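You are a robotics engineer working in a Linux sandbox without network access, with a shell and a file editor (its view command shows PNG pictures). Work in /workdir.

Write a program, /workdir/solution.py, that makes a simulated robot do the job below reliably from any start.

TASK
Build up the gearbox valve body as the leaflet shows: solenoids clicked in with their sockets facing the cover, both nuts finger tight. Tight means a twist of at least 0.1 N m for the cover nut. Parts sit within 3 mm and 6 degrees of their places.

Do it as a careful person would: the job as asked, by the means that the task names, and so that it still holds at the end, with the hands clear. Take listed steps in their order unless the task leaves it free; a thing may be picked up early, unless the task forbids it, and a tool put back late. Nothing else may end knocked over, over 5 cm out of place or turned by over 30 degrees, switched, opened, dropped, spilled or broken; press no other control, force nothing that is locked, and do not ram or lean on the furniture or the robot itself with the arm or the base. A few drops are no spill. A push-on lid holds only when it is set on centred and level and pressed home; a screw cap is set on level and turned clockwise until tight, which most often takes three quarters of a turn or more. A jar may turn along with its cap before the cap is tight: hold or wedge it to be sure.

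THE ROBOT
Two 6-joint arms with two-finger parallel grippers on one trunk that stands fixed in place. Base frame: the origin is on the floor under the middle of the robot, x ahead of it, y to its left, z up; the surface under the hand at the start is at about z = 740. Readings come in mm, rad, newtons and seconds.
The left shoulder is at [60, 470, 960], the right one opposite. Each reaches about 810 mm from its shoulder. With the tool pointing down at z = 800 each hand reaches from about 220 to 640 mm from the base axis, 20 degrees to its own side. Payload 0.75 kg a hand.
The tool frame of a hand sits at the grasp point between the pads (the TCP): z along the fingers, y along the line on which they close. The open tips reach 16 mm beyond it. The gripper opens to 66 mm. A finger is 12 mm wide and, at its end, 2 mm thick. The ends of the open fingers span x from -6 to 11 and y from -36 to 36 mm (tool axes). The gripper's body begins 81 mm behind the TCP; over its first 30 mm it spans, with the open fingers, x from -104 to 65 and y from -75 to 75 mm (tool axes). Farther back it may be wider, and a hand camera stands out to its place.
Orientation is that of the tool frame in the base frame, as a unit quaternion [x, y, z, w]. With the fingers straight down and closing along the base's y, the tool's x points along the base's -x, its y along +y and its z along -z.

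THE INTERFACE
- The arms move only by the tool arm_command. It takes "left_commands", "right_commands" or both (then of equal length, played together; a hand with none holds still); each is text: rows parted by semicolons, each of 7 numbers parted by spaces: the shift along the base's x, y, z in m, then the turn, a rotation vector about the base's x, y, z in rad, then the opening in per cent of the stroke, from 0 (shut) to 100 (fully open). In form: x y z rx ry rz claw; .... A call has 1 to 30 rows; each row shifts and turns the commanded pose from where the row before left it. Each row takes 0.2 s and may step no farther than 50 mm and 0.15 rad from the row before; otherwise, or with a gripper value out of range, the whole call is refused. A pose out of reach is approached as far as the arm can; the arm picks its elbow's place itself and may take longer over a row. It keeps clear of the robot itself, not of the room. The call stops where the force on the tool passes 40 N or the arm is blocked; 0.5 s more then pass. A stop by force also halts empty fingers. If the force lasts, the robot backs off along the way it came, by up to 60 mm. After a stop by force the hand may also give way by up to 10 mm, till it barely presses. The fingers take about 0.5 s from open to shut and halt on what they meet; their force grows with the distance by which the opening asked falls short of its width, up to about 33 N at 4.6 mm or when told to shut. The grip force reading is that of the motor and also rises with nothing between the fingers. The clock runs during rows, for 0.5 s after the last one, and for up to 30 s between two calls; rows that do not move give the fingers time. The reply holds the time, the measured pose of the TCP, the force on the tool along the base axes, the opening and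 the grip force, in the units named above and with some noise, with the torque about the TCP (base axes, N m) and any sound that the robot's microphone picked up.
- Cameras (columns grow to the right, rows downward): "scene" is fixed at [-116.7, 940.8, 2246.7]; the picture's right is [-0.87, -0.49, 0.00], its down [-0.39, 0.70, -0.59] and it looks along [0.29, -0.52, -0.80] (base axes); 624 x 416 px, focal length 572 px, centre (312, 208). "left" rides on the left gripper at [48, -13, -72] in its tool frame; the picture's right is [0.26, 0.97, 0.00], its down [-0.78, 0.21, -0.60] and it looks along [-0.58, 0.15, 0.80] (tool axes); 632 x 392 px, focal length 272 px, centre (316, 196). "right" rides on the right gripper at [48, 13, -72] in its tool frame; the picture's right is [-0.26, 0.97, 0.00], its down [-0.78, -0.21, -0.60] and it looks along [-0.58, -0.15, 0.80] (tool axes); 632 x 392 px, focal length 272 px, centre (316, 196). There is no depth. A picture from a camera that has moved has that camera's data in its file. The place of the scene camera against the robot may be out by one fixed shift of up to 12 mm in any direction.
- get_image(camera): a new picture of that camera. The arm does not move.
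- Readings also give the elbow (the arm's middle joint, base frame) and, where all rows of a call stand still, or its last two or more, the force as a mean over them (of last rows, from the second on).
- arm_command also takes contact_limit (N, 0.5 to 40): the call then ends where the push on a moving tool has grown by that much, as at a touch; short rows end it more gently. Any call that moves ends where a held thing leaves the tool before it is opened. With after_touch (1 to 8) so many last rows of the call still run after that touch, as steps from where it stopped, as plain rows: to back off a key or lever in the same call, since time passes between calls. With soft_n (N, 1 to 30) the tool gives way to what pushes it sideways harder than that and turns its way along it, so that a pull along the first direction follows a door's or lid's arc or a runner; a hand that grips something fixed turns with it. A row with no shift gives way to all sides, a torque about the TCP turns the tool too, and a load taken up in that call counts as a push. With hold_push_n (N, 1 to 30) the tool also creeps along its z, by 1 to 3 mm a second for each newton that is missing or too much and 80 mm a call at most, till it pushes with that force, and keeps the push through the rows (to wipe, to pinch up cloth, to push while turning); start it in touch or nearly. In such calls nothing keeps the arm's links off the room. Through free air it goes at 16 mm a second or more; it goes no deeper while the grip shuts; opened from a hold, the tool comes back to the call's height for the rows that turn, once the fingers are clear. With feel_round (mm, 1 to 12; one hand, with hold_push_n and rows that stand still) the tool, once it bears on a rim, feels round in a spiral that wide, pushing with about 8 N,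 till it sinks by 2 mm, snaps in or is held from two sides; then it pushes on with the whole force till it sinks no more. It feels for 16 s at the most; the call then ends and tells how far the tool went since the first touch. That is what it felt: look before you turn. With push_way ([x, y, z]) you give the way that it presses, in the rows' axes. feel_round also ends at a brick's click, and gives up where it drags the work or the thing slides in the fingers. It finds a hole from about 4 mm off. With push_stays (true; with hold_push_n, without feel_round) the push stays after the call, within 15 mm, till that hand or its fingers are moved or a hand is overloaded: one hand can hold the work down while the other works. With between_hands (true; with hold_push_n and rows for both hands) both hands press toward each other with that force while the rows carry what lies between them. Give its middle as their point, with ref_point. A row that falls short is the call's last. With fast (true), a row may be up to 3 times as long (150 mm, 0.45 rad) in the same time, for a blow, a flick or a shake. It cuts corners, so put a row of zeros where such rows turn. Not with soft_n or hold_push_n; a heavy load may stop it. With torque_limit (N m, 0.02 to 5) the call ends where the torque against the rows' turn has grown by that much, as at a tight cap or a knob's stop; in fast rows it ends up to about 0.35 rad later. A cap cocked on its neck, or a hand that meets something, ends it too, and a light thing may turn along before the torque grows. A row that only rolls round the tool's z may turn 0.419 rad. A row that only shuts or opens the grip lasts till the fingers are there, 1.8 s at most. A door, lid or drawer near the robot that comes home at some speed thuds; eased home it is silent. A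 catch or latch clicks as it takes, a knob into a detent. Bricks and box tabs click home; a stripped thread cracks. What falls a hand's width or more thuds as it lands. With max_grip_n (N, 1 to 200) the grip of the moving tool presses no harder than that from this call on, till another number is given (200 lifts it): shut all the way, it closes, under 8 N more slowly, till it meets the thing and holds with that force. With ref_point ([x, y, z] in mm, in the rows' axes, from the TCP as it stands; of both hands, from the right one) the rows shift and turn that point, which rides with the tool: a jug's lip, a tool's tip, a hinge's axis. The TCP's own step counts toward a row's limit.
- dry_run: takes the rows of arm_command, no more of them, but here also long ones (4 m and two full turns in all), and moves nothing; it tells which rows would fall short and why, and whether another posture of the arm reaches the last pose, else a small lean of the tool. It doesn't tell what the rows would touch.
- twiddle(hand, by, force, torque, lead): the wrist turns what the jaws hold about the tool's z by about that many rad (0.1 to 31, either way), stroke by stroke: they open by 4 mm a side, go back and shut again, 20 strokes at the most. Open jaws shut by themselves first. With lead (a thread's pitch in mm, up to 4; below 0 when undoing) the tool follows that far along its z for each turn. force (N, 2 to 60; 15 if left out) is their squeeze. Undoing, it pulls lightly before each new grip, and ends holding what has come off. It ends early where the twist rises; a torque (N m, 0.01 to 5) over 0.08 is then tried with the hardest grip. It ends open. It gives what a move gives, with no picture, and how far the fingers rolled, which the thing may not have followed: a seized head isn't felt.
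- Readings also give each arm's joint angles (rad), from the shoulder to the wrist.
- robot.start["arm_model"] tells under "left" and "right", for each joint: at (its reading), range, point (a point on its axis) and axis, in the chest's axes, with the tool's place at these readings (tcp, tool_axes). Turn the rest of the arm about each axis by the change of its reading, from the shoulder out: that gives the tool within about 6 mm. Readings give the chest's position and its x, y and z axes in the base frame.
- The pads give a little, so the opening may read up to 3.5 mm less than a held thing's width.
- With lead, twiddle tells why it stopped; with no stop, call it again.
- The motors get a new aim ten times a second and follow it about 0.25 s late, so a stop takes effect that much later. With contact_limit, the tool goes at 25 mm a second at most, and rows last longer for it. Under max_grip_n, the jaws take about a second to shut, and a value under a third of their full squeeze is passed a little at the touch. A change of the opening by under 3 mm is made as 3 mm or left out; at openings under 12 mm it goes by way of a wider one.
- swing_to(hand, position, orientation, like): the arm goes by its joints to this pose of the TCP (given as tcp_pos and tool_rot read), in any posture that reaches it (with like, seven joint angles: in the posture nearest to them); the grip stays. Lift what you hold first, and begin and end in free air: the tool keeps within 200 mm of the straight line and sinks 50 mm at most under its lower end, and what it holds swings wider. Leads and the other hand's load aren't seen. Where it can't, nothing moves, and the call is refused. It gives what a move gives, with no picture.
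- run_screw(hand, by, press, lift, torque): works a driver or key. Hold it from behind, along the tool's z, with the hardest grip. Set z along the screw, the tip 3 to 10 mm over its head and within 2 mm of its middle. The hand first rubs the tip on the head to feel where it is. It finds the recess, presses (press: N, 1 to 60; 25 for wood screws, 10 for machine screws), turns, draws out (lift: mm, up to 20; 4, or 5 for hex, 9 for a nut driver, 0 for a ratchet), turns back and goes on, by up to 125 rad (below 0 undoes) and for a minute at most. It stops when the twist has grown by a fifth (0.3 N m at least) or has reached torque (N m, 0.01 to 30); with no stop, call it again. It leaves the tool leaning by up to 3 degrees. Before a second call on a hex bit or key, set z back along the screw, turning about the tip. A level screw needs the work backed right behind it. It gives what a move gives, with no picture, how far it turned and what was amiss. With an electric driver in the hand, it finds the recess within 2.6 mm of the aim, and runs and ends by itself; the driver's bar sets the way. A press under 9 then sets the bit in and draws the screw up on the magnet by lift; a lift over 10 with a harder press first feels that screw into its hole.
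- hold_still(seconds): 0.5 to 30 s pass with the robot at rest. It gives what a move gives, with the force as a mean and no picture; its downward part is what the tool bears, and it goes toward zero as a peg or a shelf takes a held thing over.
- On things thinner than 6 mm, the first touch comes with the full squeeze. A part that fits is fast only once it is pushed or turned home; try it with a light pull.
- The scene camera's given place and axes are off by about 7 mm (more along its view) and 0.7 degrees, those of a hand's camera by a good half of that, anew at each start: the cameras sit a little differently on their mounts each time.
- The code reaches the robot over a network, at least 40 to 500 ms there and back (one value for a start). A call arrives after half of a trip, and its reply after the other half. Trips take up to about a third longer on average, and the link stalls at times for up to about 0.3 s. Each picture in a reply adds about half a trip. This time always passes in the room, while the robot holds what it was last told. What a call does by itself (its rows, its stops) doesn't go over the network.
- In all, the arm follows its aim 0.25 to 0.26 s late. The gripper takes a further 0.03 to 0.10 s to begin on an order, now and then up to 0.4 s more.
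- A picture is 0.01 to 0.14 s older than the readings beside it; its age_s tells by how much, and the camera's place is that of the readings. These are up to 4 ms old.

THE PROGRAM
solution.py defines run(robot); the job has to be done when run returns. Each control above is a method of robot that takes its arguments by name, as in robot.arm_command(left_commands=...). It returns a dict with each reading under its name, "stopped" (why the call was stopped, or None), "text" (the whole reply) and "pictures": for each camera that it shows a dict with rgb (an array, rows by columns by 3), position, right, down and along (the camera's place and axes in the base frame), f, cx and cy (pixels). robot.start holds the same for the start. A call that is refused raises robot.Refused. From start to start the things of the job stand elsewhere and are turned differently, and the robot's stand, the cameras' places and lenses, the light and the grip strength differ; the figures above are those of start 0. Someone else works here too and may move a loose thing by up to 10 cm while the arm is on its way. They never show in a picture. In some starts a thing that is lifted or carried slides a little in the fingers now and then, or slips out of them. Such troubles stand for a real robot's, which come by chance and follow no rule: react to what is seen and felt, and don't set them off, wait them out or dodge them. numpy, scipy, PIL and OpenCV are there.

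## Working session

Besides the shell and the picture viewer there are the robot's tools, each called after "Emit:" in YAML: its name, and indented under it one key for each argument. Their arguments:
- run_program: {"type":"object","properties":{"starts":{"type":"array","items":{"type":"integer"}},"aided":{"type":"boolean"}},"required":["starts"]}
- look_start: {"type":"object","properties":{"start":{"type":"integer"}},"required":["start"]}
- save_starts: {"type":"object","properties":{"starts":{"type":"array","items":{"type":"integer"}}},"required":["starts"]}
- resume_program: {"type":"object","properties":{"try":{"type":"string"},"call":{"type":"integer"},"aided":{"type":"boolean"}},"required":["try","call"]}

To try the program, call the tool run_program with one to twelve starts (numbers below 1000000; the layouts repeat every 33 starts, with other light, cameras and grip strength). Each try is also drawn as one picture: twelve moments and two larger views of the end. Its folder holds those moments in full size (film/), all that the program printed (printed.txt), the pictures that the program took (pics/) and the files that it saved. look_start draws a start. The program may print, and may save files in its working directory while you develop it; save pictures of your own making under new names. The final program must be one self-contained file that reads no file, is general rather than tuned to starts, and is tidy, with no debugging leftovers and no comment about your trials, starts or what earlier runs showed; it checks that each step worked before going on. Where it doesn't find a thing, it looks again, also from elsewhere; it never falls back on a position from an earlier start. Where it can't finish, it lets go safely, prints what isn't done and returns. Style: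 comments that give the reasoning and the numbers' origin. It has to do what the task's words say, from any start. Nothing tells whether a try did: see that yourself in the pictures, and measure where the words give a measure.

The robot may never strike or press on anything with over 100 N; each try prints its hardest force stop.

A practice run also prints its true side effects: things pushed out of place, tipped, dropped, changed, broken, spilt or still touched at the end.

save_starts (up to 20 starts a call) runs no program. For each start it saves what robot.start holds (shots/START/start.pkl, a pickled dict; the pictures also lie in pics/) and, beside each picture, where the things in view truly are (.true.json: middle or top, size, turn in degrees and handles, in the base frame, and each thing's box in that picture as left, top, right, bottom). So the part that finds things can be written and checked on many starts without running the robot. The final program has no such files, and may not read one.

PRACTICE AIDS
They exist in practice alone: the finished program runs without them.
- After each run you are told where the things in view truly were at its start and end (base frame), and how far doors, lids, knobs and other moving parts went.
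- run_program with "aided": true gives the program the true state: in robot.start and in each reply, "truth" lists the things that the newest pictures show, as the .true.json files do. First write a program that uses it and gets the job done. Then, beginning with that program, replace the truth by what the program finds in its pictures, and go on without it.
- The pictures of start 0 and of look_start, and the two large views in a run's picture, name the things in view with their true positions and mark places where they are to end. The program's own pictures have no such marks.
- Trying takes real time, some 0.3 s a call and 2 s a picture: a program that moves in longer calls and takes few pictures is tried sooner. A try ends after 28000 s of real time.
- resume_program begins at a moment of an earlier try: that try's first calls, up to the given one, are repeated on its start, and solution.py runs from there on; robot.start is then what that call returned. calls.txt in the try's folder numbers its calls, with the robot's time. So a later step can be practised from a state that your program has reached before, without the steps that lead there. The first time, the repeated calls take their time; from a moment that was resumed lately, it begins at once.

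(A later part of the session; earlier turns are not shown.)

```bash
cd /workdir; cat src/b_vision.py
```

```text
# ---------------------------------------------------------------- fitting outlines to pictures

class View:
    """A picture together with the pose of its camera (x right, y down, z along), and the hand's pose and opening."""

    def __init__(self, rgb, f, centre, T, tool, width):
        self.rgb, self.f, self.centre, self.T = rgb.astype(np.float32), f, np.array(centre) - 0.5, T
        self.tool, self.width, self.masks = tool, width, {}

    def project(self, points):
        d = (points - self.T[:3, 3]) @ self.T[:3, :3]
        return self.centre + self.f * d[..., :2] / np.maximum(d[..., 2:], 1.0)

    def shows(self, uv):
        return ((uv > 2) & (uv < np.array(self.rgb.shape[1::-1]) - 3)).all(-1)

    def plan(self, image, z, corner, size, step):
        """The image as seen from above, taken to lie at height z; rows run along x and columns along y."""
        x, y = np.meshgrid(*(c + np.arange(0, s, step) for c, s in zip(corner, size)), indexing="ij")
        return sample(image, self.project(np.stack([x, y, np.full_like(x, z)], -1)))


def sample(image, uv):
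    uv = uv.astype(np.float32)
    return cv2.remap(image, uv[..., 0], uv[..., 1], cv2.INTER_LINEAR, borderValue=(np.nan,) * 4)


def circle(x, y, z, radius, count):
    """Edge points as rows of place and direction. Outlines run anticlockwise, seen from above, round the darker side."""
    a = np.arange(count) * 2 * np.pi / count
    c, s, o = np.cos(a), np.sin(a), np.zeros(count)
    return np.stack([x + radius * c, y + radius * s, z + o, -s, c, o], 1)


def line(a, b, count):
    a, b = np.array(a, float), np.array(b, float)
    return np.c_[a + np.outer((np.arange(count) + 0.5) / count, b - a), np.tile(unit(b - a), (count, 1))]


def backwards(edges):
    return edges * [1, 1, 1, -1, -1, -1]


def edge_normals(view, T, edges):
    """Places of the edge points, their pixels, and the picture's normals towards the brighter side."""
    places = apply(T, edges[:, :3])
    uv = view.project(places)
    along = unit(view.project(places + 0.1 * edges[:, 3:] @ T[:3, :3].T) - uv)
    return places, uv, along[:, ::-1] * [-1, 1]


def find_edges(image, uv, normal, reach):
    """The offset of the best edge along each normal, to a fraction of a pixel; its slope; the level behind it.

    In a grey image only rising edges count, in a colour image any change does.
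    """
    s = np.arange(-reach - 3, reach + 3.01, 0.5)
    rays = uv[:, None] + normal[:, None] * s[:, None]
    profile = sum(sample(image, rays + k * (normal[:, ::-1] * [1, -1])[:, None]) for k in (-1, 0, 1)) / 3
    slope, peaks = np.zeros_like(profile), np.zeros(profile.shape[:2])
    slope[:, 2:-2] = np.nan_to_num(profile[:, 4:] - profile[:, :-4] + profile[:, 3:-1] - profile[:, 1:-3]) / 3
    if image.ndim == 3:
        slope, profile = np.linalg.norm(slope, axis=2), profile[..., 0]
    peaks[:, 1:-1] = slope[:, 1:-1] * (slope[:, 1:-1] >= np.maximum(slope[:, 2:], slope[:, :-2]))
    peaks[:, abs(s) > reach] = 0
    i, j = np.arange(len(uv)), np.clip((peaks * np.exp(-0.5 * (s / reach) ** 2)).argmax(1), 1, len(s) - 2)
    a, b, c = slope[i, j - 1], peaks[i, j], slope[i, j + 1]
    offset = s[j] + 0.25 * np.clip((a - c) / (a - 2 * b + c - 1e-9), -1, 1)
    return offset, b, np.nan_to_num(profile[i, np.minimum(j + 6, len(s) - 1)])


def spread(*sigmas):
    """The covariance for these standard deviations of a pose (shifts and turns, as for nudge)."""
    return np.diag(np.square(sigmas))


class Fit:
    """The pose T of a thing, from moving its outline onto the edges in a picture.

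    outline(T) gives the edge points that show, in the thing's frame, good(slope, level) tells which measured edges
    count, and cov how far the pose may be off the guess. hits is the number of points that end within a pixel of
    an edge, share their part of those in the picture.
    """

    def __init__(self, view, image, outline, good, guess, cov, reaches, start=None):
        prior = np.linalg.inv(cov)
        self.T, self.cov, self.hits, self.share = guess if start is None else start, cov, 0, 0.0
        for reach in reaches:
            edges = outline(self.T)
            if len(edges) < 6:
                self.hits, self.share = 0, 0.0
                return
            _, uv, normal = edge_normals(view, self.T, edges)
            offset, slope, level = find_edges(image, uv, normal, reach)
            shown = view.shows(uv)
            ok = good(slope, level) & shown
            target, normal = (uv + normal * offset[:, None])[ok], normal[ok]
            for _ in range(4):
                places = apply(self.T, edges[ok, :3])
                d = apply(inv(view.T), places)
                miss = ((target - view.project(places)) * normal).sum(1)
                g = (np.c_[normal, -(normal * d[:, :2]).sum(1) / d[:, 2]] * view.f / d[:, 2:]) @ view.T[:3, :3].T
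                J = np.c_[g, np.cross(places - self.T[:3, 3], g)]
                # Neighbouring points share their errors, so each counts as if it were good to one pixel only.
                weighted = J / (1 + (miss * 4 / reach) ** 2)[:, None]
                self.cov = np.linalg.inv(weighted.T @ J + prior)
                self.T = nudge(self.T, self.cov @ (weighted.T @ miss - prior @ gap(guess, self.T)))
            self.hits = int((abs(miss) < 1).sum())
            self.share = self.hits / max(shown.sum(), 20)


def body_lines():
    """The body's outline and its five printed Z-shaped channels, each 2.8 mm wide."""
    (x0, x1), y = BODY_X, BODY_Y
    edges = [line((x1, y - 12, 0), (x1, 12 - y, 0), 40), line((x0, 12 - y, 0), (x0, y - 12, 0), 40),
             line((x0 + 12, y, 0), (x1 - 12, y, 0), 24), line((x1 - 12, -y, 0), (x0 + 12, -y, 0), 24)]
    for (_, y), bend in zip(SOLENOID_HOLES, (20, 13, 6, 20, 13)):
        for a, b in (((29, y), (bend + 3, y)), ((bend, y + 3), (bend, y + 15)), ((bend - 3, y + 18), (-2, y + 18))):
            middle = line((*a, 0), (*b, 0), int(np.hypot(*np.subtract(a, b)) / 3))
            side = np.c_[1.39 * np.cross(middle[:, 3:], [0, 0, 1]), np.zeros((len(middle), 3))]
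            edges += [middle + side, backwards(middle - side)]
    return np.vstack(edges)


BODY_LINES = body_lines()
BODY_RIMS = np.vstack([circle(x, y, 0, r, int(8 + 1.5 * r)) for x, y, r in HOLES])


def body_outline(eye):
    """Only the near half of a hole's rim is sharp: the far half runs into the lit chamfer."""
    near = (unit(eye - BODY_RIMS[:, :3]) * np.cross(BODY_RIMS[:, 3:], [0, 0, 1])).sum(1) > -0.1
    return np.vstack([BODY_LINES, BODY_RIMS[near]])


def bright_edge(slope, level):
    ok = slope > 0.04 * level + 2
    return ok & (level > 0.7 * np.percentile(level[ok], 70)) if ok.any() else ok


def fit_body(view, guess, cov, reaches, hidden=None):
    """In the blue channel the grey top is much brighter than the wood, the holes and the fingers."""
    edges = body_outline(apply(inv(guess), view.T[:3, 3]))
    edges = edges[~hidden(edges[:, :3])] if hidden else edges
    return Fit(view, view.rgb[..., 2].copy(), lambda T: edges, bright_edge, guess, cov, reaches)


def search_body(view):
    """Finds the body anywhere within 350 mm of the frame's origin by its pattern of dark holes."""
    step, corner = 2.0, np.array([-350.0, -350.0])
    top = np.nan_to_num(np.log(view.plan(np.ascontiguousarray(view.rgb[..., 2]), 0, corner, (700, 700), step) + 25), nan=4.0)
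    grid = np.stack(np.meshgrid(np.arange(-100, 101, step), np.arange(-160, 161, step), indexing="ij"), -1)
    guesses = []
    for yaw in np.arange(-21, 22, 3) * DEG:
        d = np.linalg.norm((grid @ rz(yaw)[:2, :2])[:, :, None] - HOLES[:, :2], axis=3) - HOLES[:, 2]
        round_it, inside = (d > 1) & (d < 7), d < -1
        score = cv2.filter2D(top, -1, (round_it / round_it.sum((0, 1)) - inside / inside.sum((0, 1))).sum(2))
        best = np.unravel_index(score.argmax(), score.shape)
        guesses.append((score[best], at(*(corner + step * np.array(best))) @ rz(yaw)))
    guesses.sort(key=lambda g: -g[0])
    fits = [fit_body(view, T, spread(40, 40, 40, 0.15, 0.15, 0.15), (12, 8, 6, 4, 3, 2)) for _, T in guesses[:4]]
    return max(fits, key=lambda fit: fit.hits)


def finger_edges():
    """The outline of the open fingers' last 25 mm (inner edge, tip, outer edge), fitted to hand camera pictures."""
    edges = []
    for side in (-1, 1):
        a, b, c = np.array([[-0.35, 33 * side, 16.3], [9.35, 33 * side, 16.3], [9.35, 35.5 * side, 16.3]])
        inner, outer = np.array([[-0.36, 0.10 * side, -1], [0.21, 0.42 * side, -1]])
        finger = np.vstack([line(a + 25 * inner, a + 3 * inner, 14), line(a + [1.5, 0, 0], b - [1.5, 0, 0], 10),
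                            line(c + 4 * outer, c + 25 * outer, 14)])
        edges.append(finger if side < 0 else backwards(finger))
    return np.vstack(edges)


def fit_fingers(view, image):
    """The tool's pose in a view whose camera stands at its nominal place in the tool frame."""
    edges = finger_edges()
    dim = np.log(image + 15)

    def contrast(T):
        _, uv, normal = edge_normals(view, T, edges)
        return np.nansum(np.minimum(sample(dim, (uv + 3 * normal)[None]) - sample(dim, (uv - 3 * normal)[None]), 0.4))

    guess = max((at(*d) for d in itertools.product(range(-10, 11, 2), range(-10, 11, 2), range(-12, 13, 4))), key=contrast)
    # The cameras' mounts are off by some millimetres but by less than half a degree.
    return Fit(view, image, lambda T: edges, lambda slope, level: slope > 4, guess, spread(8, 8, 8, 0.007, 0.007, 0.007), (8, 5, 3, 2))
```

```bash
cd /workdir; cat src/c_arm.py
```

```text
# ---------------------------------------------------------------- one arm

# Link lengths and joint ranges, from robot.start["arm_model"]. The upper arm is cranked by CRANK.
UPPER_ARM, CRANK, FOREARM, HAND = 305.85, 0.19595, 300.0, 199.7
LONGEST_REACH = 598.0  # of the wrist; straighter than this, the elbow no longer follows well
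# The wrist stays bent, as its two rolls line up at zero.
JOINT_LOW, JOINT_HIGH = np.array([[-2.85, -1.65, 0.15, -1.95, 0.14, -2.85], [2.85, 1.215, 2.85, 1.95, 2.05, 2.85]])
STIFFNESS = np.array([300.0, 280.0, 380.0, 60.0, 65.0, 60.0])  # N m / rad, roughly: torque over lag while pressing
STROKE = 66.0
# Unknowns of the calibration and how large they may be: six joint offsets, the camera's shift and turn on its
# mount, and the shift and turn of the robot's frame against the body.
SPREAD = np.array([0.002, 0.01, 0.01, 0.08, 0.08, 0.08] + [8] * 3 + [0.007] * 3 + [300, 300, 6, 0.3])


def lead(q, way):
    """How far each joint's aim must lie ahead of where it is to stop, moving up (way 1) or down (way -1).

    Friction grows with the load, so the sag and the friction of shoulder and elbow both go by the links' levers.
    The factors are fitted to slow sweeps of each joint in free air.
    """
    a, b, c = np.sin([q[1] + CRANK, q[1] + q[2], q[1] + q[2] + q[4]])
    up = np.array([2.1, -7.4 * a - 1.7 * b, 1.1 * b - 4.4 * c, 3.0, 3.5 - 1.8 * c, 2.0])
    down = np.array([-2.1, -24.9 * a - 19.7 * b - 2.5 * c, -15.1 * b - 5.0 * c, -3.0, -3.5 - 1.8 * c, -2.0])
    return np.where(way > 0, up, down) / 1000


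def eased(length, pace):
    """Fractions of a way, one for each row, that start and end gently and step about pace at the most."""
    count = max(1, int(np.ceil(1.4 * length / pace)))
    u = np.arange(1, count + 1) / count
    return 0.75 * (1 - np.cos(np.pi * u)) / 2 + 0.25 * u


class Arm:
    """An arm with its hand camera. Poses are the true ones in the body's frame; q are joint readings.

    The readings are off by a constant angle in each joint, so these are worked out from pictures of the body.
    """

    def __init__(self, robot, name):
        self.robot, self.name, self.side = robot, name, (-1 if name == "left" else 1)
        self.shoulder = np.array([60.0, -470.0 * self.side, 960.0])
        self.mount = rz(15 * DEG * self.side) @ at(51, 0, -72.3) @ ry(-36.7 * DEG) @ rz(np.pi / 2)
        self.rest = at(-170, -30 - 400 * self.side, 210) @ pointing(0)  # out of the other arm's way
        self.errors, self.sights, self.fingers, self.tint = np.zeros(16), [], None, np.ones(3)
        self.way, self.trim, self.opening, self.parked = np.ones(6), np.zeros(6), STROKE, False
        self.part = self.hold = None  # what the hand holds, and its pose in the tool frame
        self.snapped = False  # whether a snap has been heard since this was last cleared
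        self.partner, self.synced = self, False  # the other arm; whether aim is exactly the commanded pose
        self.read(robot.start)
        self.aim = self.q.copy()

    # -- kinematics

    def links(self, q):
        """The frames after each joint, in the robot's frame."""
        s, frames, T = self.side, [], at(*self.shoulder)
        for step in (rz(s * q[0]), ry(q[1] + CRANK), at(z=UPPER_ARM) @ ry(q[2] - CRANK), at(z=FOREARM) @ rz(s * q[3]),
                     ry(q[4]), rz(s * q[5]) @ at(z=HAND)):
            T = T @ step
            frames.append(T)
        return frames

    def chain(self, q):
        return self.links(q)[-1]

    def unchain(self, T, longest=np.inf):
        """The joint angles for a pose in the robot's frame, and the distance from shoulder to wrist that it needs."""
        w = T[:3, 3] - HAND * T[:3, 2] - self.shoulder
        waist, reach = np.arctan2(w[1], w[0]), np.linalg.norm(w)
        bend = np.arccos(np.clip((min(reach, longest) ** 2 - UPPER_ARM ** 2 - FOREARM ** 2) / (2 * UPPER_ARM * FOREARM), -1, 1))
        lift = np.arctan2(np.hypot(w[0], w[1]), w[2]) - np.arctan2(FOREARM * np.sin(bend), UPPER_ARM + FOREARM * np.cos(bend))
        M = (rz(waist) @ ry(lift + bend))[:3, :3].T @ T[:3, :3]
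        return np.array([self.side * waist, lift - CRANK, bend + CRANK, self.side * np.arctan2(M[1, 2], M[0, 2]),
                         np.arccos(np.clip(M[2, 2], -1, 1)), self.side * np.arctan2(M[2, 1], -M[2, 0])]), reach

    def base(self, errors=None):
        """The robot's frame in that of the body, which stands about 490 mm ahead with its top at 792 mm."""
        e = self.errors if errors is None else errors
        return at(*e[12:15]) @ rz(e[15]) @ at(-490, -30, -792)

    def tool(self, q=None, errors=None):
        e = self.errors if errors is None else errors
        return self.base(e) @ self.chain((self.q if q is None else q) + e[:6])

    def camera(self, errors=None):
        """The camera's pose in the tool frame."""
        return nudge(self.mount, (self.errors if errors is None else errors)[6:12])

    def joints(self, T):
        q, reach = self.unchain(inv(self.base()) @ T, LONGEST_REACH)
        return q - self.errors[:6], reach

    def reaches(self, T):
        q, reach = self.joints(T)
        return reach < LONGEST_REACH and q[4] > 0.3 and (q > JOINT_LOW).all() and (q < JOINT_HIGH).all()

    def outward(self, point):
        """The azimuth from the shoulder to a point."""
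        d = np.asarray(point)[:2] - apply(self.base(), self.shoulder)[:2]
        return np.arctan2(d[1], d[0])

    def tipped(self, T, point):
        """T, tipped about the point by up to 4 degrees where that spares the arm its last 20 mm of reach."""
        out = self.outward(point)
        tip = np.clip((self.joints(T)[1] - 578) / HAND, 0, 4 * DEG)
        return at(*point) @ rz(out) @ ry(-tip) @ rz(-out) @ inv(at(*point)) @ T

    def jacobian(self, point):
        """Shift of a point that rides on the tool, and the tool's turn, for each joint's turn."""
        frames = [self.base() @ T for T in self.links(self.q + self.errors[:6])]
        axes = [T[:3, k] * (self.side if k == 2 else 1) for T, k in zip(frames, (2, 1, 1, 2, 1, 2))]
        return np.array([np.r_[np.cross(a, point - T[:3, 3]), a] for a, T in zip(axes, frames)]).T

    # -- moving

    def read(self, reply):
        self.reply = reply
        self.snapped |= "snap" in reply.get("text", "")
        self.q = self.unchain(pose(Rotation.from_quat(reply[self.name + "_tool_rot"]).as_matrix(), reply[self.name + "_tcp_pos"]))[0]
        self.width = reply[self.name + "_opening"]

    def swing(self, T):
        """Goes to T in free air. Unlike rows, this also tells exactly what the commanded pose is."""
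        q = self.joints(T)[0]
        self.way = np.sign(q - self.q)
        self.aim = q + lead(q, self.way)
        A = self.chain(self.aim)
        self.read(self.robot.swing_to(hand=self.name, position=A[:3, 3].tolist(),
                                      orientation=Rotation.from_matrix(A[:3, :3]).as_quat().tolist()))
        self.synced = True
        return self.went()

    def went(self):
        """Whether the last call ran through. A stop resets the commanded poses of both arms to where they then are."""
        stopped = self.reply["stopped"] or "out of reach" in self.reply["text"]
        if stopped:
            self.aim, self.synced, self.partner.synced = self.q.copy(), False, False
        if self.part and self.width < self.part.kind.width / 2:
            self.part, self.synced = None, False
            raise Trouble("it slipped out of the fingers")
        return not stopped

    def sync(self):
        if not self.synced:
            with contextlib.suppress(self.robot.Refused):
                self.swing(self.tool())

    def rows(self, a, b):
        """Rows from one joint aim to another, within the limits of 50 mm and 0.15 rad a row (0.419 for a pure roll)."""
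        d = gap(self.chain(a), self.chain(b))
        most = 0.41 if (a[:5] == b[:5]).all() else 0.145
        if np.linalg.norm(d[:3]) < 48 and np.linalg.norm(d[3:]) < most and abs(b - a).max() < 0.5:
            return [d / [1000, 1000, 1000, 1, 1, 1]]
        return self.rows(a, (a + b) / 2) + self.rows((a + b) / 2, b)

    def send(self, aims, **options):
        """Plays joint aims as rows. Returns False where the robot stopped them or fell short."""
        claw = np.clip(100 * self.opening / STROKE, 0, 100)
        rows = [row for a, b in zip([self.aim] + aims, aims) for row in self.rows(a, b)]
        for first in range(0, len(rows), 30):
            text = ";".join(" ".join(f"{v:.6f}" for v in (*row, claw)) for row in rows[first:first + 30])
            self.read(self.robot.arm_command(**{self.name + "_commands": text}, **options))
            if not self.went():
                return False
        self.aim = aims[-1]
        return True

    def follow(self, path, extra=0.0, **options):
        """Moves through joint readings, each aim set ahead by the friction and sag to be expected."""
        aims, last = [], self.q
        for q in path:
            moving = abs(q - last) > 0.0015
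            self.way, last = np.where(moving, np.sign(q - last), self.way), np.where(moving, q, last)
            aims.append(q + lead(q, self.way) + self.trim + extra)
        return self.send(aims, **options)

    def line(self, start, end, pace):
        d = gap(start, end)
        return [self.joints(nudge(start, u * d))[0] for u in eased(max(np.linalg.norm(d[:3]), 250 * np.linalg.norm(d[3:])), pace)]

    def arc(self, start, end, pace):
        """A way that is straight in the joints, and so stays within reach."""
        a, b = self.joints(start)[0], self.joints(end)[0]
        length = max(np.linalg.norm(gap(start, end)[:3]), 250 * abs(b - a).max())
        return [a + u * (b - a) for u in eased(length, pace)]

    def move(self, T, pace=25.0, **options):
        return self.follow(self.line(self.tool(), T, pace), **options)

    def settle(self, T, point=(0, 0, 0), tolerance=0.7, height=1.5):
        """Corrects until the point (tool frame) is within tolerance sideways and within height of where T puts it.

        Each move scatters by about half a millimetre, and by more far out, so the tolerances widen with each try.
        """
        for ease in 1.12 ** np.arange(12):
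            now = self.tool()
            miss = np.r_[apply(T, point) - apply(now, point), gap(now, T)[3:]]
            if max(np.hypot(*miss[:2]) / tolerance, abs(miss[2]) / height, np.linalg.norm(miss[3:]) / 0.02) < ease:
                return True
            # Damped, since the aims scatter by some mrad in a way that hardly moves the tool.
            J = self.jacobian(apply(now, point)) * np.array([1, 1, 0.5, 60, 60, 60])[:, None]
            step = np.linalg.solve(J.T @ J + 50.0 ** 2 * np.eye(6), J.T @ (miss * [1, 1, 0.5, 60, 60, 60]))
            self.way = np.where(abs(step) > [0.0005, 0.002, 0.001, 0.001, 0.001, 0.002], np.sign(step), self.way)
            self.trim = np.clip(self.trim + 0.5 * step, -0.03, 0.03)
            q = self.joints(T)[0]
            if not self.send([q + lead(q, self.way) + self.trim]):
                break
        return False

    def slide(self, T, start, end, point, most):
        """Moves T's height from start to end while a part in the hand runs in its hole through the point.

        An aim that runs ahead of a soft arm also pushes sideways and wedges the part. So each step is short and
        begins where the hand has got to, and where it sticks a straight force is added, up to most newtons.
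        """
        way, force = np.sign(end - start), 0.0
        for _ in range(12):
            here = gap(T, self.tool())[2]
            if way * (end - here) < 2.5:
                return True
            there = here + np.clip(end - here, -12, 12)
            went = self.follow(self.line(at(z=here) @ T, at(z=there) @ T, 5), self.give(point, -way * force))
            stuck = way * (gap(T, self.tool())[2] - here) < 0.3 * abs(there - here)
            note('      slide', here, there, force, gap(T, self.tool())[:3], np.array(self.reply[self.name + '_wrist_force']))
            if not went or stuck and force >= most:
                break
            force = min(most, force + 5) if stuck else max(0.0, force - 5)
        return False

    def roll(self, angle, pace=0.4, **options):
        """Turns the last joint alone to this reading."""
        angles = np.linspace(self.aim[5], angle, 2 + int(abs(angle - self.aim[5]) / pace))[1:]
        return self.send([np.r_[self.aim[:5], a] for a in angles], **options)

    def grip(self, opening, force=200):
        """Sets the opening in mm and returns the width that the fingers stop at."""
        self.opening = opening
        self.send([self.aim], max_grip_n=force)
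        return self.width

    def give(self, point, force):
        """How far the joints give under a downward push of this force at the point."""
        return self.jacobian(np.array(point, float))[:3].T @ [0, 0, -force] / 1000 / STIFFNESS

    def press(self, T, point, force):
        q = self.joints(T)[0]
        return self.send([q + lead(q, self.way) + self.trim + self.give(point, force)] * 2)

    def relax(self):
        """Takes the push off, so that the hand stays put when it lets go."""
        self.send([self.q + (lead(self.q, np.ones(6)) + lead(self.q, -np.ones(6))) / 2 + self.trim])

    # -- looking

    def look(self):
        picture = self.robot.get_image(camera=self.name)["pictures"][self.name]
        return View(picture["rgb"] / self.tint, picture["f"], (picture["cx"], picture["cy"]), self.tool() @ self.camera(), self.tool(), self.width)

    def facing(self, point, attitude, distance, row=110.0):
        """The tool pose with this attitude that shows the point in that picture row, which the fingers leave free."""
        ray = unit(np.array([0, (row - 196) / 272, 1]))
        return at(*(np.array(point) - apply(attitude @ self.camera(), distance * ray))) @ attitude

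    def learn(self, view, fit):
        """Takes a sight of the body into the calibration and moves the view to where it then stands."""
        # The readings are good to about 0.25 mm and 1.2 mrad at the tool.
        lever = np.eye(6)
        lever[:3, 3:] = np.cross(np.eye(3), fit.T[:3, 3] - self.tool()[:3, 3]).T
        cov = 0.3 * fit.cov + lever @ np.diag([0.25 ** 2] * 3 + [0.0012 ** 2] * 3) @ lever.T
        self.sights.append((self.q.copy(), inv(view.T) @ fit.T, np.linalg.cholesky(np.linalg.inv(cov)).T))
        self.calibrate()
        view.tool, view.T = self.tool(), self.tool() @ self.camera()

    def calibrate(self):
        def misses(x):
            e = x * SPREAD
            camera = self.camera(e)
            out = [x] + [weight @ gap(np.eye(4), self.tool(q, e) @ camera @ seen) for q, seen, weight in self.sights[-30:]]
            if self.fingers:
                out.append(self.fingers[1] @ gap(np.eye(4), camera @ self.fingers[0]))
            return np.concatenate(out)

        self.errors = least_squares(misses, self.errors / SPREAD, loss="soft_l1", f_scale=2.0, x_scale="jac", max_nfev=12).x * SPREAD

    def learn_fingers(self, views):
        """Finds the camera's place against the open fingers, which alone stay dark in all of the views."""
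        view = views[-1]
        view = View(view.rgb, view.f, view.centre + 0.5, self.mount, np.eye(4), STROKE)
        fit = fit_fingers(view, np.median([v.rgb.max(2) for v in views], 0).astype(np.float32))
        if fit.share > 0.6:
            self.fingers = (inv(self.mount) @ fit.T, np.linalg.cholesky(np.linalg.inv(0.3 * fit.cov)).T)
            self.calibrate()

    def learn_tint(self, views):
        """The body's top is neutral grey, which tells the camera's colour cast."""
        places = np.array(list(itertools.product(range(-15, 35, 5), range(-60, 120, 5), [0])), float)
        colours = np.vstack([sample(view.rgb, view.project(places)[None])[0] for view in views])
        colours = colours[colours.sum(1) > np.nanmedian(colours.sum(1))]
        self.tint = np.median(colours / colours.mean(1, keepdims=True), 0)
```

```bash
cd /workdir; cat src/d_parts.py
```

```text
# ---------------------------------------------------------------- the parts
# Each part has its origin in the middle of its top and z up. Sizes are fitted to hand camera pictures.

# Hue range (degrees), least and most saturation, least and most brightness against the wood's, all with the body
# taken as neutral grey. The wood itself has a hue of 32 and a saturation of 0.42.
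PAINTS = {"orange": (10, 28, 0.6, 1, 0.3, 9), "yellow": (44, 62, 0.62, 1, 0.6, 9), "green": (110, 150, 0.35, 1, 0.2, 9),
          "blue": (205, 235, 0.45, 1, 0.2, 9), "red": (-20, 13, 0.33, 1, 0.25, 9), "purple": (245, 295, 0.25, 1, 0.2, 9),
          "brass": (35, 54, 0.5, 1, 0.2, 9), "mesh": (34, 48, 0.42, 1, 0.15, 0.62), "grey": (0, 360, 0, 0.22, 0.6, 9),
          "white": (0, 360, 0, 0.22, 0.8, 9), "black": (0, 360, 0, 0.16, 0.22, 0.6), "dark": (0, 360, 0, 1, 0, 0.55)}
# Sections of a finger: z, least and most x (tool axes), thickness. Read from side views by the other hand.
FINGER = np.array([[-74, -22, 22, 24], [-48, -26, 28, 27], [-33, -21, 20, 22], [-9, -9.5, 14.6, 13], [16.3, -0.4, 9.4, 2.5]])
TILTS = np.arange(0, 56, 5) * DEG  # of the hand; tipped farther, the camera would meet the bench


def painted(view, paint):
    if paint not in view.masks:
        hue, saturation, value = cv2.split(cv2.cvtColor(cv2.GaussianBlur(view.rgb, (0, 0), 0.6), cv2.COLOR_RGB2HSV))
        wood = (abs(hue - 32) < 5) & (abs(saturation - 0.42) < 0.08)
        value = value / (np.median(value[wood]) if wood.sum() > 3000 else np.percentile(value, 75))
        h0, h1, s0, s1, v0, v1 = PAINTS[paint]
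        view.masks[paint] = (((hue - h0) % 360 <= h1 - h0) & (saturation >= s0) & (saturation <= s1)
                             & (value >= v0) & (value <= v1)).astype(np.float32)
    return view.masks[paint]


def post(x, y, radius, bottom, top, half=(0, 0)):
    """A solid: an upright cylinder, which half draws out to a block with round corners."""
    return (x, y, *half, radius, bottom, top)


def distances(points, solids):
    """How far each point lies outside the nearest of the solids (below zero inside)."""
    solids, p = np.asarray(solids, float), points[..., None, :]
    d = abs(p[..., :2] - solids[:, :2]) - solids[:, 2:4]
    aside = np.linalg.norm(np.maximum(d, 0), axis=-1) + np.minimum(d.max(-1), 0) - solids[:, 4]
    above = np.maximum(p[..., 2] - solids[:, 6], solids[:, 5] - p[..., 2])
    return np.where((aside > 0) & (above > 0), np.hypot(aside, above), np.maximum(aside, above)).min(-1)


def finger_section(z):
    return [np.interp(z, FINGER[:, 0], FINGER[:, k]) for k in (1, 2, 3)]


def behind_fingers(view, places):
    """Which of the places the fingers hide."""
    p, eye = apply(inv(view.tool), places), apply(inv(view.tool), view.T[:3, 3])
    z = np.arange(-50.0, 16.4, 2.0)
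    u = (z - eye[2]) / np.maximum(p[:, 2:] - eye[2], 1e-6)
    x, y = (eye[k] + u * (p[:, k:k + 1] - eye[k]) for k in (0, 1))
    low, high, thick = finger_section(z)
    inner = view.width / 2 + 0.1 * (16.3 - z)  # the fingers' edges are bevelled more and more away from the tips
    return ((u < 1) & (x > low - 1) & (x < high + 1) & (abs(y) > inner) & (abs(y) < view.width / 2 + thick + 0.5)).any(1)


def ring(z, radius, count=None, y=0.0):
    return circle(0, y, z, radius, count or int(12 + 1.6 * radius))


def rim(eye, z, radius, face=0):
    """What shows of a ring on a cylinder: all of it on an end that faces the eye (1 top, -1 bottom), else the near side."""
    edges = ring(z, radius)
    return edges if face * (eye[2] - z) > 0 else edges[edges[:, :2] @ eye[:2] > radius * (1.5 * radius + 0.2 * np.hypot(*eye[:2]))]


def flanks(eye, path, radius):
    """The two silhouettes of a tube along a path of places and directions."""
    side = np.c_[radius * unit(np.cross(path[:, 3:], eye - path[:, :3])), np.zeros((len(path), 3))]
    return np.vstack([path + side, path - side])


def barrel(eye, radius, top, bottom):
    steep = abs(unit(eye)[2])
    return flanks(eye, line((0, 0, top), (0, 0, bottom), int(1 + (top - bottom) / 2.5 * np.sqrt(1 - steep ** 2))), radius)


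def polygon(corners, z, count):
    return np.vstack([line((*a, z), (*b, z), count) for a, b in zip(corners, corners[1:])])


def spots(*points):
    return np.array(points, float)


class Kind:
    """What the parts of one sort share, and how they are found in pictures.

    outline(eye) lists their edges. marks are (points, paint, share): so many of the points show that paint (None:
    the part's own), or with a share below zero do not show it. period is the turn that leaves a part looking the
    same (0 if it is round). stored is the height of its top at the start and floor that of what it stands in or on.
    The fingers come down with room to spare on each side, facing one of the azimuths, and take it where it is width
    wide, as far as depth below its top. It is pushed home with push newtons, if need be by fingertips span apart.
    """

    period, floor, azimuths, leans, shifts, pad, room, side = 0.0, TABLE, [0.0], [0.0], [0.0], 4.3, 6.0, "right"
    push, span, fallen = 15.0, 4.0, ()

    def __init__(self):
        self.upright = self
        self.name, self.solids = type(self).__name__.lower(), np.array(self.solids, float)
        self.height, self.grips = -self.solids[:, 5].min(), np.array(list(itertools.product(self.azimuths, TILTS, self.leans, self.shifts)))
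        self.size = (abs(self.solids[:, :2]) + self.solids[:, 2:4] + self.solids[:, 4:5]).max()

    def turns(self):
        """The turns that make no difference to the part; a nut turns to suit the pads."""
        return np.arange(0, 2 * np.pi - 0.01, self.period if self.period >= np.pi else 15 * DEG)

    def hold(self, azimuth, tilt, lean, shift):
        """The part's pose in the tool frame.

        Its axis crosses the pads 5 mm behind the tips, so at any tilt it leaves them near their lowest corner.
        """
        T = pointing(azimuth, tilt, lean) @ at(-self.pad, 0, -15 if lean else -11.4)
        tips = apply(T, list(itertools.product((-0.4, 9.4), (-self.width / 2 - self.room, self.width / 2 + self.room), [16.3])))[:, 2]
        depth = min(self.depth + 30 * abs(lean), self.height - 2)
        return inv(at(shift * np.cos(azimuth), shift * np.sin(azimuth), -depth - tips.min()) @ T)

    def edges(self, view, T, floor):
        """The edge points that neither the part itself, the floor round it nor the fingers hide."""
        eye = apply(inv(T), view.T[:3, 3])
        edges = np.vstack(self.outline(eye))
        rays = edges[:, None, :3] + unit(eye - edges[:, :3])[:, None] * np.arange(3, 40, 4.0)[:, None]
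        places = apply(T, edges[:, :3])
        return edges[(distances(rays, self.solids).min(1) > -1.5) & (places[:, 2] > floor) & ~behind_fingers(view, places)]

    def likeness(self, view, paint, R, places, count=None):
        """How well the paints match (0 to 1) for a part that is turned by R, at each of the places."""
        score = np.ones(len(places))
        for points, own, share in self.marks[:count]:
            live = np.flatnonzero(score > 0.3)
            for some in np.array_split(live, len(live) // 30000 + 1) if len(live) else []:
                uv = view.project(places[some, None] + points[:, :3] @ R.T)
                shown = np.nan_to_num(sample(painted(view, own or paint), uv)).mean(1)
                score[some] *= np.minimum(1, shown / share if share > 0 else (shown - 1) / share)
        return score

    def contrast(self, view, T, floor, R, places, blur):
        """How clearly the outline shows (0 to 1) at each of many poses near T, given by their turns and places."""
        edges = self.edges(view, T, floor)
        if len(edges) < 6:
            return np.zeros(len(places))
        normal = blur * edge_normals(view, T, edges)[2]
        uv = view.project(places[:, None] + edges[:, :3] @ np.swapaxes(R, -1, -2))
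        step = np.nan_to_num(np.linalg.norm(sample(view.rgb, uv + normal) - sample(view.rgb, uv - normal), axis=2))
        return (step / (step + 30)).mean(1)

    def track(self, view, guess, cov, floor=-np.inf):
        """Fits the part near a guess. Random trials come first, as rings that lie close together trap a plain fit."""
        root, rng, best = np.linalg.cholesky(cov), np.random.default_rng(0), np.zeros(6)
        for scale, blur in ((1.0, 2.0), (0.35, 1.2)):
            trials = np.vstack([best, best + scale * rng.normal(size=(400, 6))])
            d = trials @ root.T
            R = Rotation.from_rotvec(d[:, 3:]).as_matrix() @ guess[:3, :3]
            score = self.contrast(view, nudge(guess, d[0]), floor, R, guess[:3, 3] + d[:, :3], blur)
            best = trials[(score - 0.002 * (trials ** 2).sum(1)).argmax()]
        return Fit(view, view.rgb, lambda T: self.edges(view, T, floor), lambda slope, level: slope > 6, guess, cov, (3, 2, 2),
                   nudge(guess, root @ best))

    def sureness(self, view, paint, fit):
        """The quality of a fit from close by, where the fingers may hide some of the paint."""
        points, own, share = self.marks[0]
        places = apply(fit.T, points[:, :3])
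        places = places[~behind_fingers(view, places) & view.shows(view.project(places))]
        shown = sample(painted(view, own or paint), view.project(places)[None]).mean() if len(places) else share
        return fit.share * min(1, shown / share + 0.4)

    def find(self, view, paint, top, floor, supports=None):
        """Fits of the parts that have their tops at this height, and that rest on one of the supports if these are given."""
        places = np.stack(np.meshgrid(*(np.arange(-300, 300, 2.0) + c for c in view.T[:2, 3] + [130, 0]), [top]), -1).reshape(-1, 3)
        places = places[view.shows(view.project(places)) & (np.linalg.norm(places - view.T[:3, 3], axis=1) < 420)]
        # The first mark looks the same at any turn, so it can weed out places before turns are tried.
        places = places[self.likeness(view, paint, np.eye(3), places, 1) > 0.5]
        if supports:
            places = places[distances(places + [0, 0, floor - top - 1], supports) < 0]
        turns = [rz(a) for a in (np.arange(0, self.period, min(0.25, 5 / self.size)) if self.period else [0.0])]
        scores = np.array([self.likeness(view, paint, R[:3, :3], places) for R in turns])
        fits = []
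        while scores.size and scores.max() > 0.55 and len(fits) < 10:
            peak = places[scores.max(0).argmax()]
            near, options = np.linalg.norm(places - peak, axis=1) < self.size + 12, []
            for R, score in zip(turns, scores):
                live = np.flatnonzero(near & (score > 0.4))
                if len(live):
                    value = self.contrast(view, at(*peak) @ R, floor, R[:3, :3], places[live], 1.5) * np.sqrt(score[live])
                    options.append((value.max(), at(*places[live[value.argmax()]]) @ R))
            guess = max(options, key=lambda option: option[0])[1]
            fit = self.track(view, guess, spread(2, 2, 1.2, 0.005, 0.005, 3 / self.size if self.period else 0.01), floor)
            # A finger would pass for a dark mark.
            hidden = any(behind_fingers(view, apply(fit.T, points[:, :3])).any() for points, own, _ in self.marks if own == "dark")
            fit.quality = 0 if hidden else fit.share * self.likeness(view, paint, fit.T[:3, :3], fit.T[None, :3, 3])[0]
            fits.append(fit)
            scores[:, near & (np.linalg.norm(places - guess[:3, 3], axis=1) < self.size + 12) | (places == peak).all(1)] = 0
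        return fits


class Solenoid(Kind):
    """The socket points along -x."""

    period, stored, floor = 2 * np.pi, TABLE + 74, TABLE + 30
    width, depth, azimuths = 28, 18, np.arange(-20, 21, 5) * DEG  # turned farther, a pad meets the socket
    side, push, span = "left", 28.0, 8.0
    solids = [post(0, 0, 14, -44, 0), post(0, 0, 8, -66, 0), post(-14, 0, 1, -18, 0, (7.6, 6.6))]
    marks = [(ring(0, 10, 12), None, 0.95), (spots((-19, 5, 0), (-19, -5, 0), (-15, 0, 0)), None, 0.95),
             (np.vstack([ring(0, 17, 12)[[0, 1, 2, 3, 9, 10, 11], :3], spots((-19, 12, 0), (-19, -12, 0), (-26, 0, 0))]), None, -0.75)]

    def outline(self, eye):
        """The cap with its socket, the brass can under it, and the stem with two black seals."""
        top = ring(0, 12.6, 44)
        edges = [top[top[:, 0] > -9.5], polygon([(-13, 7.7), (-23, 7.7), (-23, -7.7), (-13, -7.7)], 0.5, 5), barrel(eye, 13.7, -2, -42),
                 rim(eye, -26.7, 13.7), rim(eye, -42.4, 13.5), barrel(eye, 7.8, -46, -64), rim(eye, -65.6, 7.5)]
        edges += [rim(eye, z, 8) for z in (-50.7, -58.6, -60.5)]
        if eye[0] < -35:  # the black face of the socket shows
            edges += [line((-23.2, -5, z), (-23.2, 5, z), 5) for z in (-3, -14)] + [line((-23.2, y, -4), (-23.2, y, -13), 4) for y in (-5.9, 5.9)]
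        return edges


class Screen(Kind):
    stored, floor, width, depth = TABLE + 46, TABLE + 18, 14, 14
    solids = [post(0, 0, 7, -40, 0)]
    marks = [(ring(0, 4, 8), None, 0.95), (ring(-19, 5, 16), "mesh", 0.25), (ring(-19, 14, 16), "mesh", -0.85)]

    def outline(self, eye):
        return [rim(eye, -1.1, 6.85, 1), barrel(eye, 6.95, -1, -38), rim(eye, -13.4, 6.9), rim(eye, -34.3, 6.9), rim(eye, -38.8, 6.85, -1)]


class Pipe(Kind):
    """A bow with its feet 44 mm apart along y."""

    period, stored, floor, width, depth, azimuths = np.pi, TABLE + 59, TABLE + 18, 10, 11.5, [np.pi / 2]
    push, span = 12.0, 14.0
    solids = [post(0, 0, 5, -10, 0, (0, 22)), post(0, -22, 5, -53, 0), post(0, 22, 5, -53, 0)]
    marks = [(ring(-5, 2, 6), None, 0.3),
             (spots(*itertools.product((-2, 2), range(-14, 15, 4), [-5]), *itertools.product((-2, 2), (-22, 22), (-13, -20, -27))), None, 0.7),
             (spots(*itertools.product((-9, 9), (-10, 0, 10), [-5]), (0, 33, -5), (0, -33, -5)), None, -0.8)]

    def outline(self, eye):
        a = (np.arange(5) + 0.5) * np.pi / 10
        bend = np.stack([0 * a, 10.5 + 11.5 * np.cos(a), -16.5 + 11.5 * np.sin(a), 0 * a, -np.sin(a), np.cos(a)], 1)
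        half = np.vstack([line((0, 22, -52), (0, 22, -16.5), 12), bend, line((0, 10.5, -5), (0, 0, -5), 4)])
        feet = [ring(-53, 5, 16, y) for y in (-22, 22)]
        return ([flanks(eye, np.vstack([half, half * [1, -1, 1, 1, -1, 1]]), 4.9)]
                + [foot[np.cross(foot[:, 3:], [0, 0, 1]) @ unit(eye - foot[0, :3]) > 0.2] for foot in feet])


class Piston(Kind):
    stored, width, depth, shifts = TABLE + 24, 30, 13, [0.0, -6.0, -12.0]
    span = 23.5  # on its rim
    solids = [post(0, 0, 15, -24, 0)]
    marks = [(ring(0, 13, 16), None, 0.95), (ring(0, 18, 16), None, -0.9)]

    def outline(self, eye):
        return ([rim(eye, 0, 15, 1), ring(0, 11.1), barrel(eye, 15, -1, -23), rim(eye, -17.2, 15), rim(eye, -20.3, 15)]
                + [rim(eye, -23.8, 14.9, -1)] * int(eye[2] < 20))


class Spring(Kind):
    stored, floor, width, depth = TABLE + 38, TABLE + 18, 18, 15
    push, span = 3.0, 13.0
    solids = [post(0, 0, 9, -32, 0)]
    marks = [(ring(0, 7.5, 12), None, 0.85), (ring(0, 12, 12), None, -0.7), (ring(-10, 7.5, 12), None, 0.5)]

    def outline(self, eye):
        return [rim(eye, -0.3, 8.5, 1), ring(-0.3, 6.7), barrel(eye, 8.8, -1, -31), rim(eye, -31.5, 8.7, -1)]


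class Cover(Kind):
    """It lies along y."""

    period, stored, width, depth, azimuths = np.pi, TABLE + 28, 44, 20, [np.pi / 2]
    # Far out, only a hand that leans across it and takes it near one end gets there.
    leans, shifts, room = np.arange(-24, 25, 6) * DEG, [0.0, -30.0, -60.0], 9.0
    side, span = "left", 12.0
    solids = [post(0, 0, 4, -28, 0, (18, 86))]
    marks = [(ring(0, 10, 6), None, 0.9), (spots(*itertools.product((-17, 17), range(-84, 85, 24), [0])), None, 0.95),
             (spots(*itertools.product((-27, 27), (-70, 0, 70), [0]), (0, 95, 0), (0, -95, 0)), None, -0.8),
             (spots((0, 78, 0), (0, -78, 0)), None, -0.6)]

    def outline(self, eye):
        return ([line((x, -82, 0), (x, 82, 0), 36) for x in (-22, 22)] + [line((-15, y, 0), (15, y, 0), 10) for y in (-90, 90)]
                + [ring(0, 3.9, 20, y) for y in (-78, 78)] + [ring(1.3, 15.2, 20, y) for y in (-40, 0, 40)])


class Nut(Kind):
    """Two of its flats face along y."""

    period, stored, width, depth = np.pi / 3, TABLE + 13, 13, 9.5
    pad = 0.0  # it has to sit on the wrist's axis to be screwed on
    solids = [post(0, 0, 7.5, -13, 0), post(0, 0, 8.5, -13, -11)]
    marks = [(ring(0, 5.6, 12), None, 0.7), (ring(0, 1.8, 6), "dark", 0.7), (ring(0, 13, 12), None, -0.7)]

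    def outline(self, eye):
        corners = [(7.5 * np.cos(a), 7.5 * np.sin(a)) for a in np.arange(7) * np.pi / 3]
        slope = unit(eye)[2]
        if slope > 0.3:
            return [ring(0, 4.2, 24), polygon(corners, 0, 3), rim(eye, -12.8, 8.45)]
        side = [flanks(eye, line((0, 0, -0.5), (0, 0, -10), 8), 7.1), rim(eye, 0, 7.1), rim(eye, -10.5, 8), rim(eye, -13, 8.45, -int(slope < -0.3))]
        return side[3 * int(slope < -0.8):] + [ring(-13, 4.2, 24)] * int(slope < -0.3)


class Fallen(Kind):
    """A round part that stands on its head or lies along x. inner is the part's own frame in this one."""

    def __init__(self, kind, marks, attitude):
        radius, length = kind.size, kind.height
        if attitude[2, 2] < -0.5:
            self.solids, middle = [post(0, 0, radius, -length, 0)], length / 2
        else:
            self.solids, middle, self.period = [post(0, 0, 1, -2 * radius, 0, (length / 2 - 1, radius - 1))], radius, 2 * np.pi
        self.inner = at(z=-middle) @ attitude @ at(z=length / 2)
        self.marks, self.width, self.depth = marks, kind.width / 2 + radius, middle + 8
        super().__init__()
        self.upright, self.name = kind, kind.name
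        kind.fallen += (self,)

    def edges(self, view, T, floor):
        edges = self.upright.edges(view, T @ self.inner, floor)
        return np.c_[apply(self.inner, edges[:, :3]), edges[:, 3:] @ self.inner[:3, :3].T]


def back(radius, places):
    """Points along the upper side of a cylinder that lies along x."""
    return spots(*((x, radius * np.sin(a), radius * (np.cos(a) - 1)) for x in places for a in (-0.4, 0, 0.4)))


SOLENOID, SCREEN, PIPE, PISTON, SPRING, COVER, NUT = Solenoid(), Screen(), Pipe(), Piston(), Spring(), Cover(), Nut()
Fallen(PISTON, [(np.vstack([ring(0, 12, 12), ring(0, 6, 6)]), None, 0.95), PISTON.marks[1]], rx(np.pi))
Fallen(PISTON, [(ring(0, 2.5, 6), None, 0.6), (back(15, [-6.7]), "dark", 0.5), (back(15, (-2, 2, 6, 10)), None, 0.7)], ry(np.pi / 2))
Fallen(NUT, [(ring(0, 6.4, 12), None, 0.8), *NUT.marks[1:]], rx(np.pi))
Fallen(NUT, [(ring(-2, 2.5, 6), None, 0.8), (back(7, (-5, -1, 3)), None, 0.8), (ring(-8, 14, 12), None, -0.7)], ry(97 * DEG))
Fallen(SPRING, [(ring(-2, 3, 6), None, 0.5), (back(8, range(-14, 15, 4)), None, 0.7), (ring(-9, 22, 12), None, -0.7)], ry(np.pi / 2))
Fallen(SCREEN, [(ring(-1, 2.5, 6), "brass", 0.5), (back(7, (10, 14, 18)), None, 0.7), (back(7, (-10, -5, 0, 4)), "brass", 0.5)], ry(np.pi / 2))
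```

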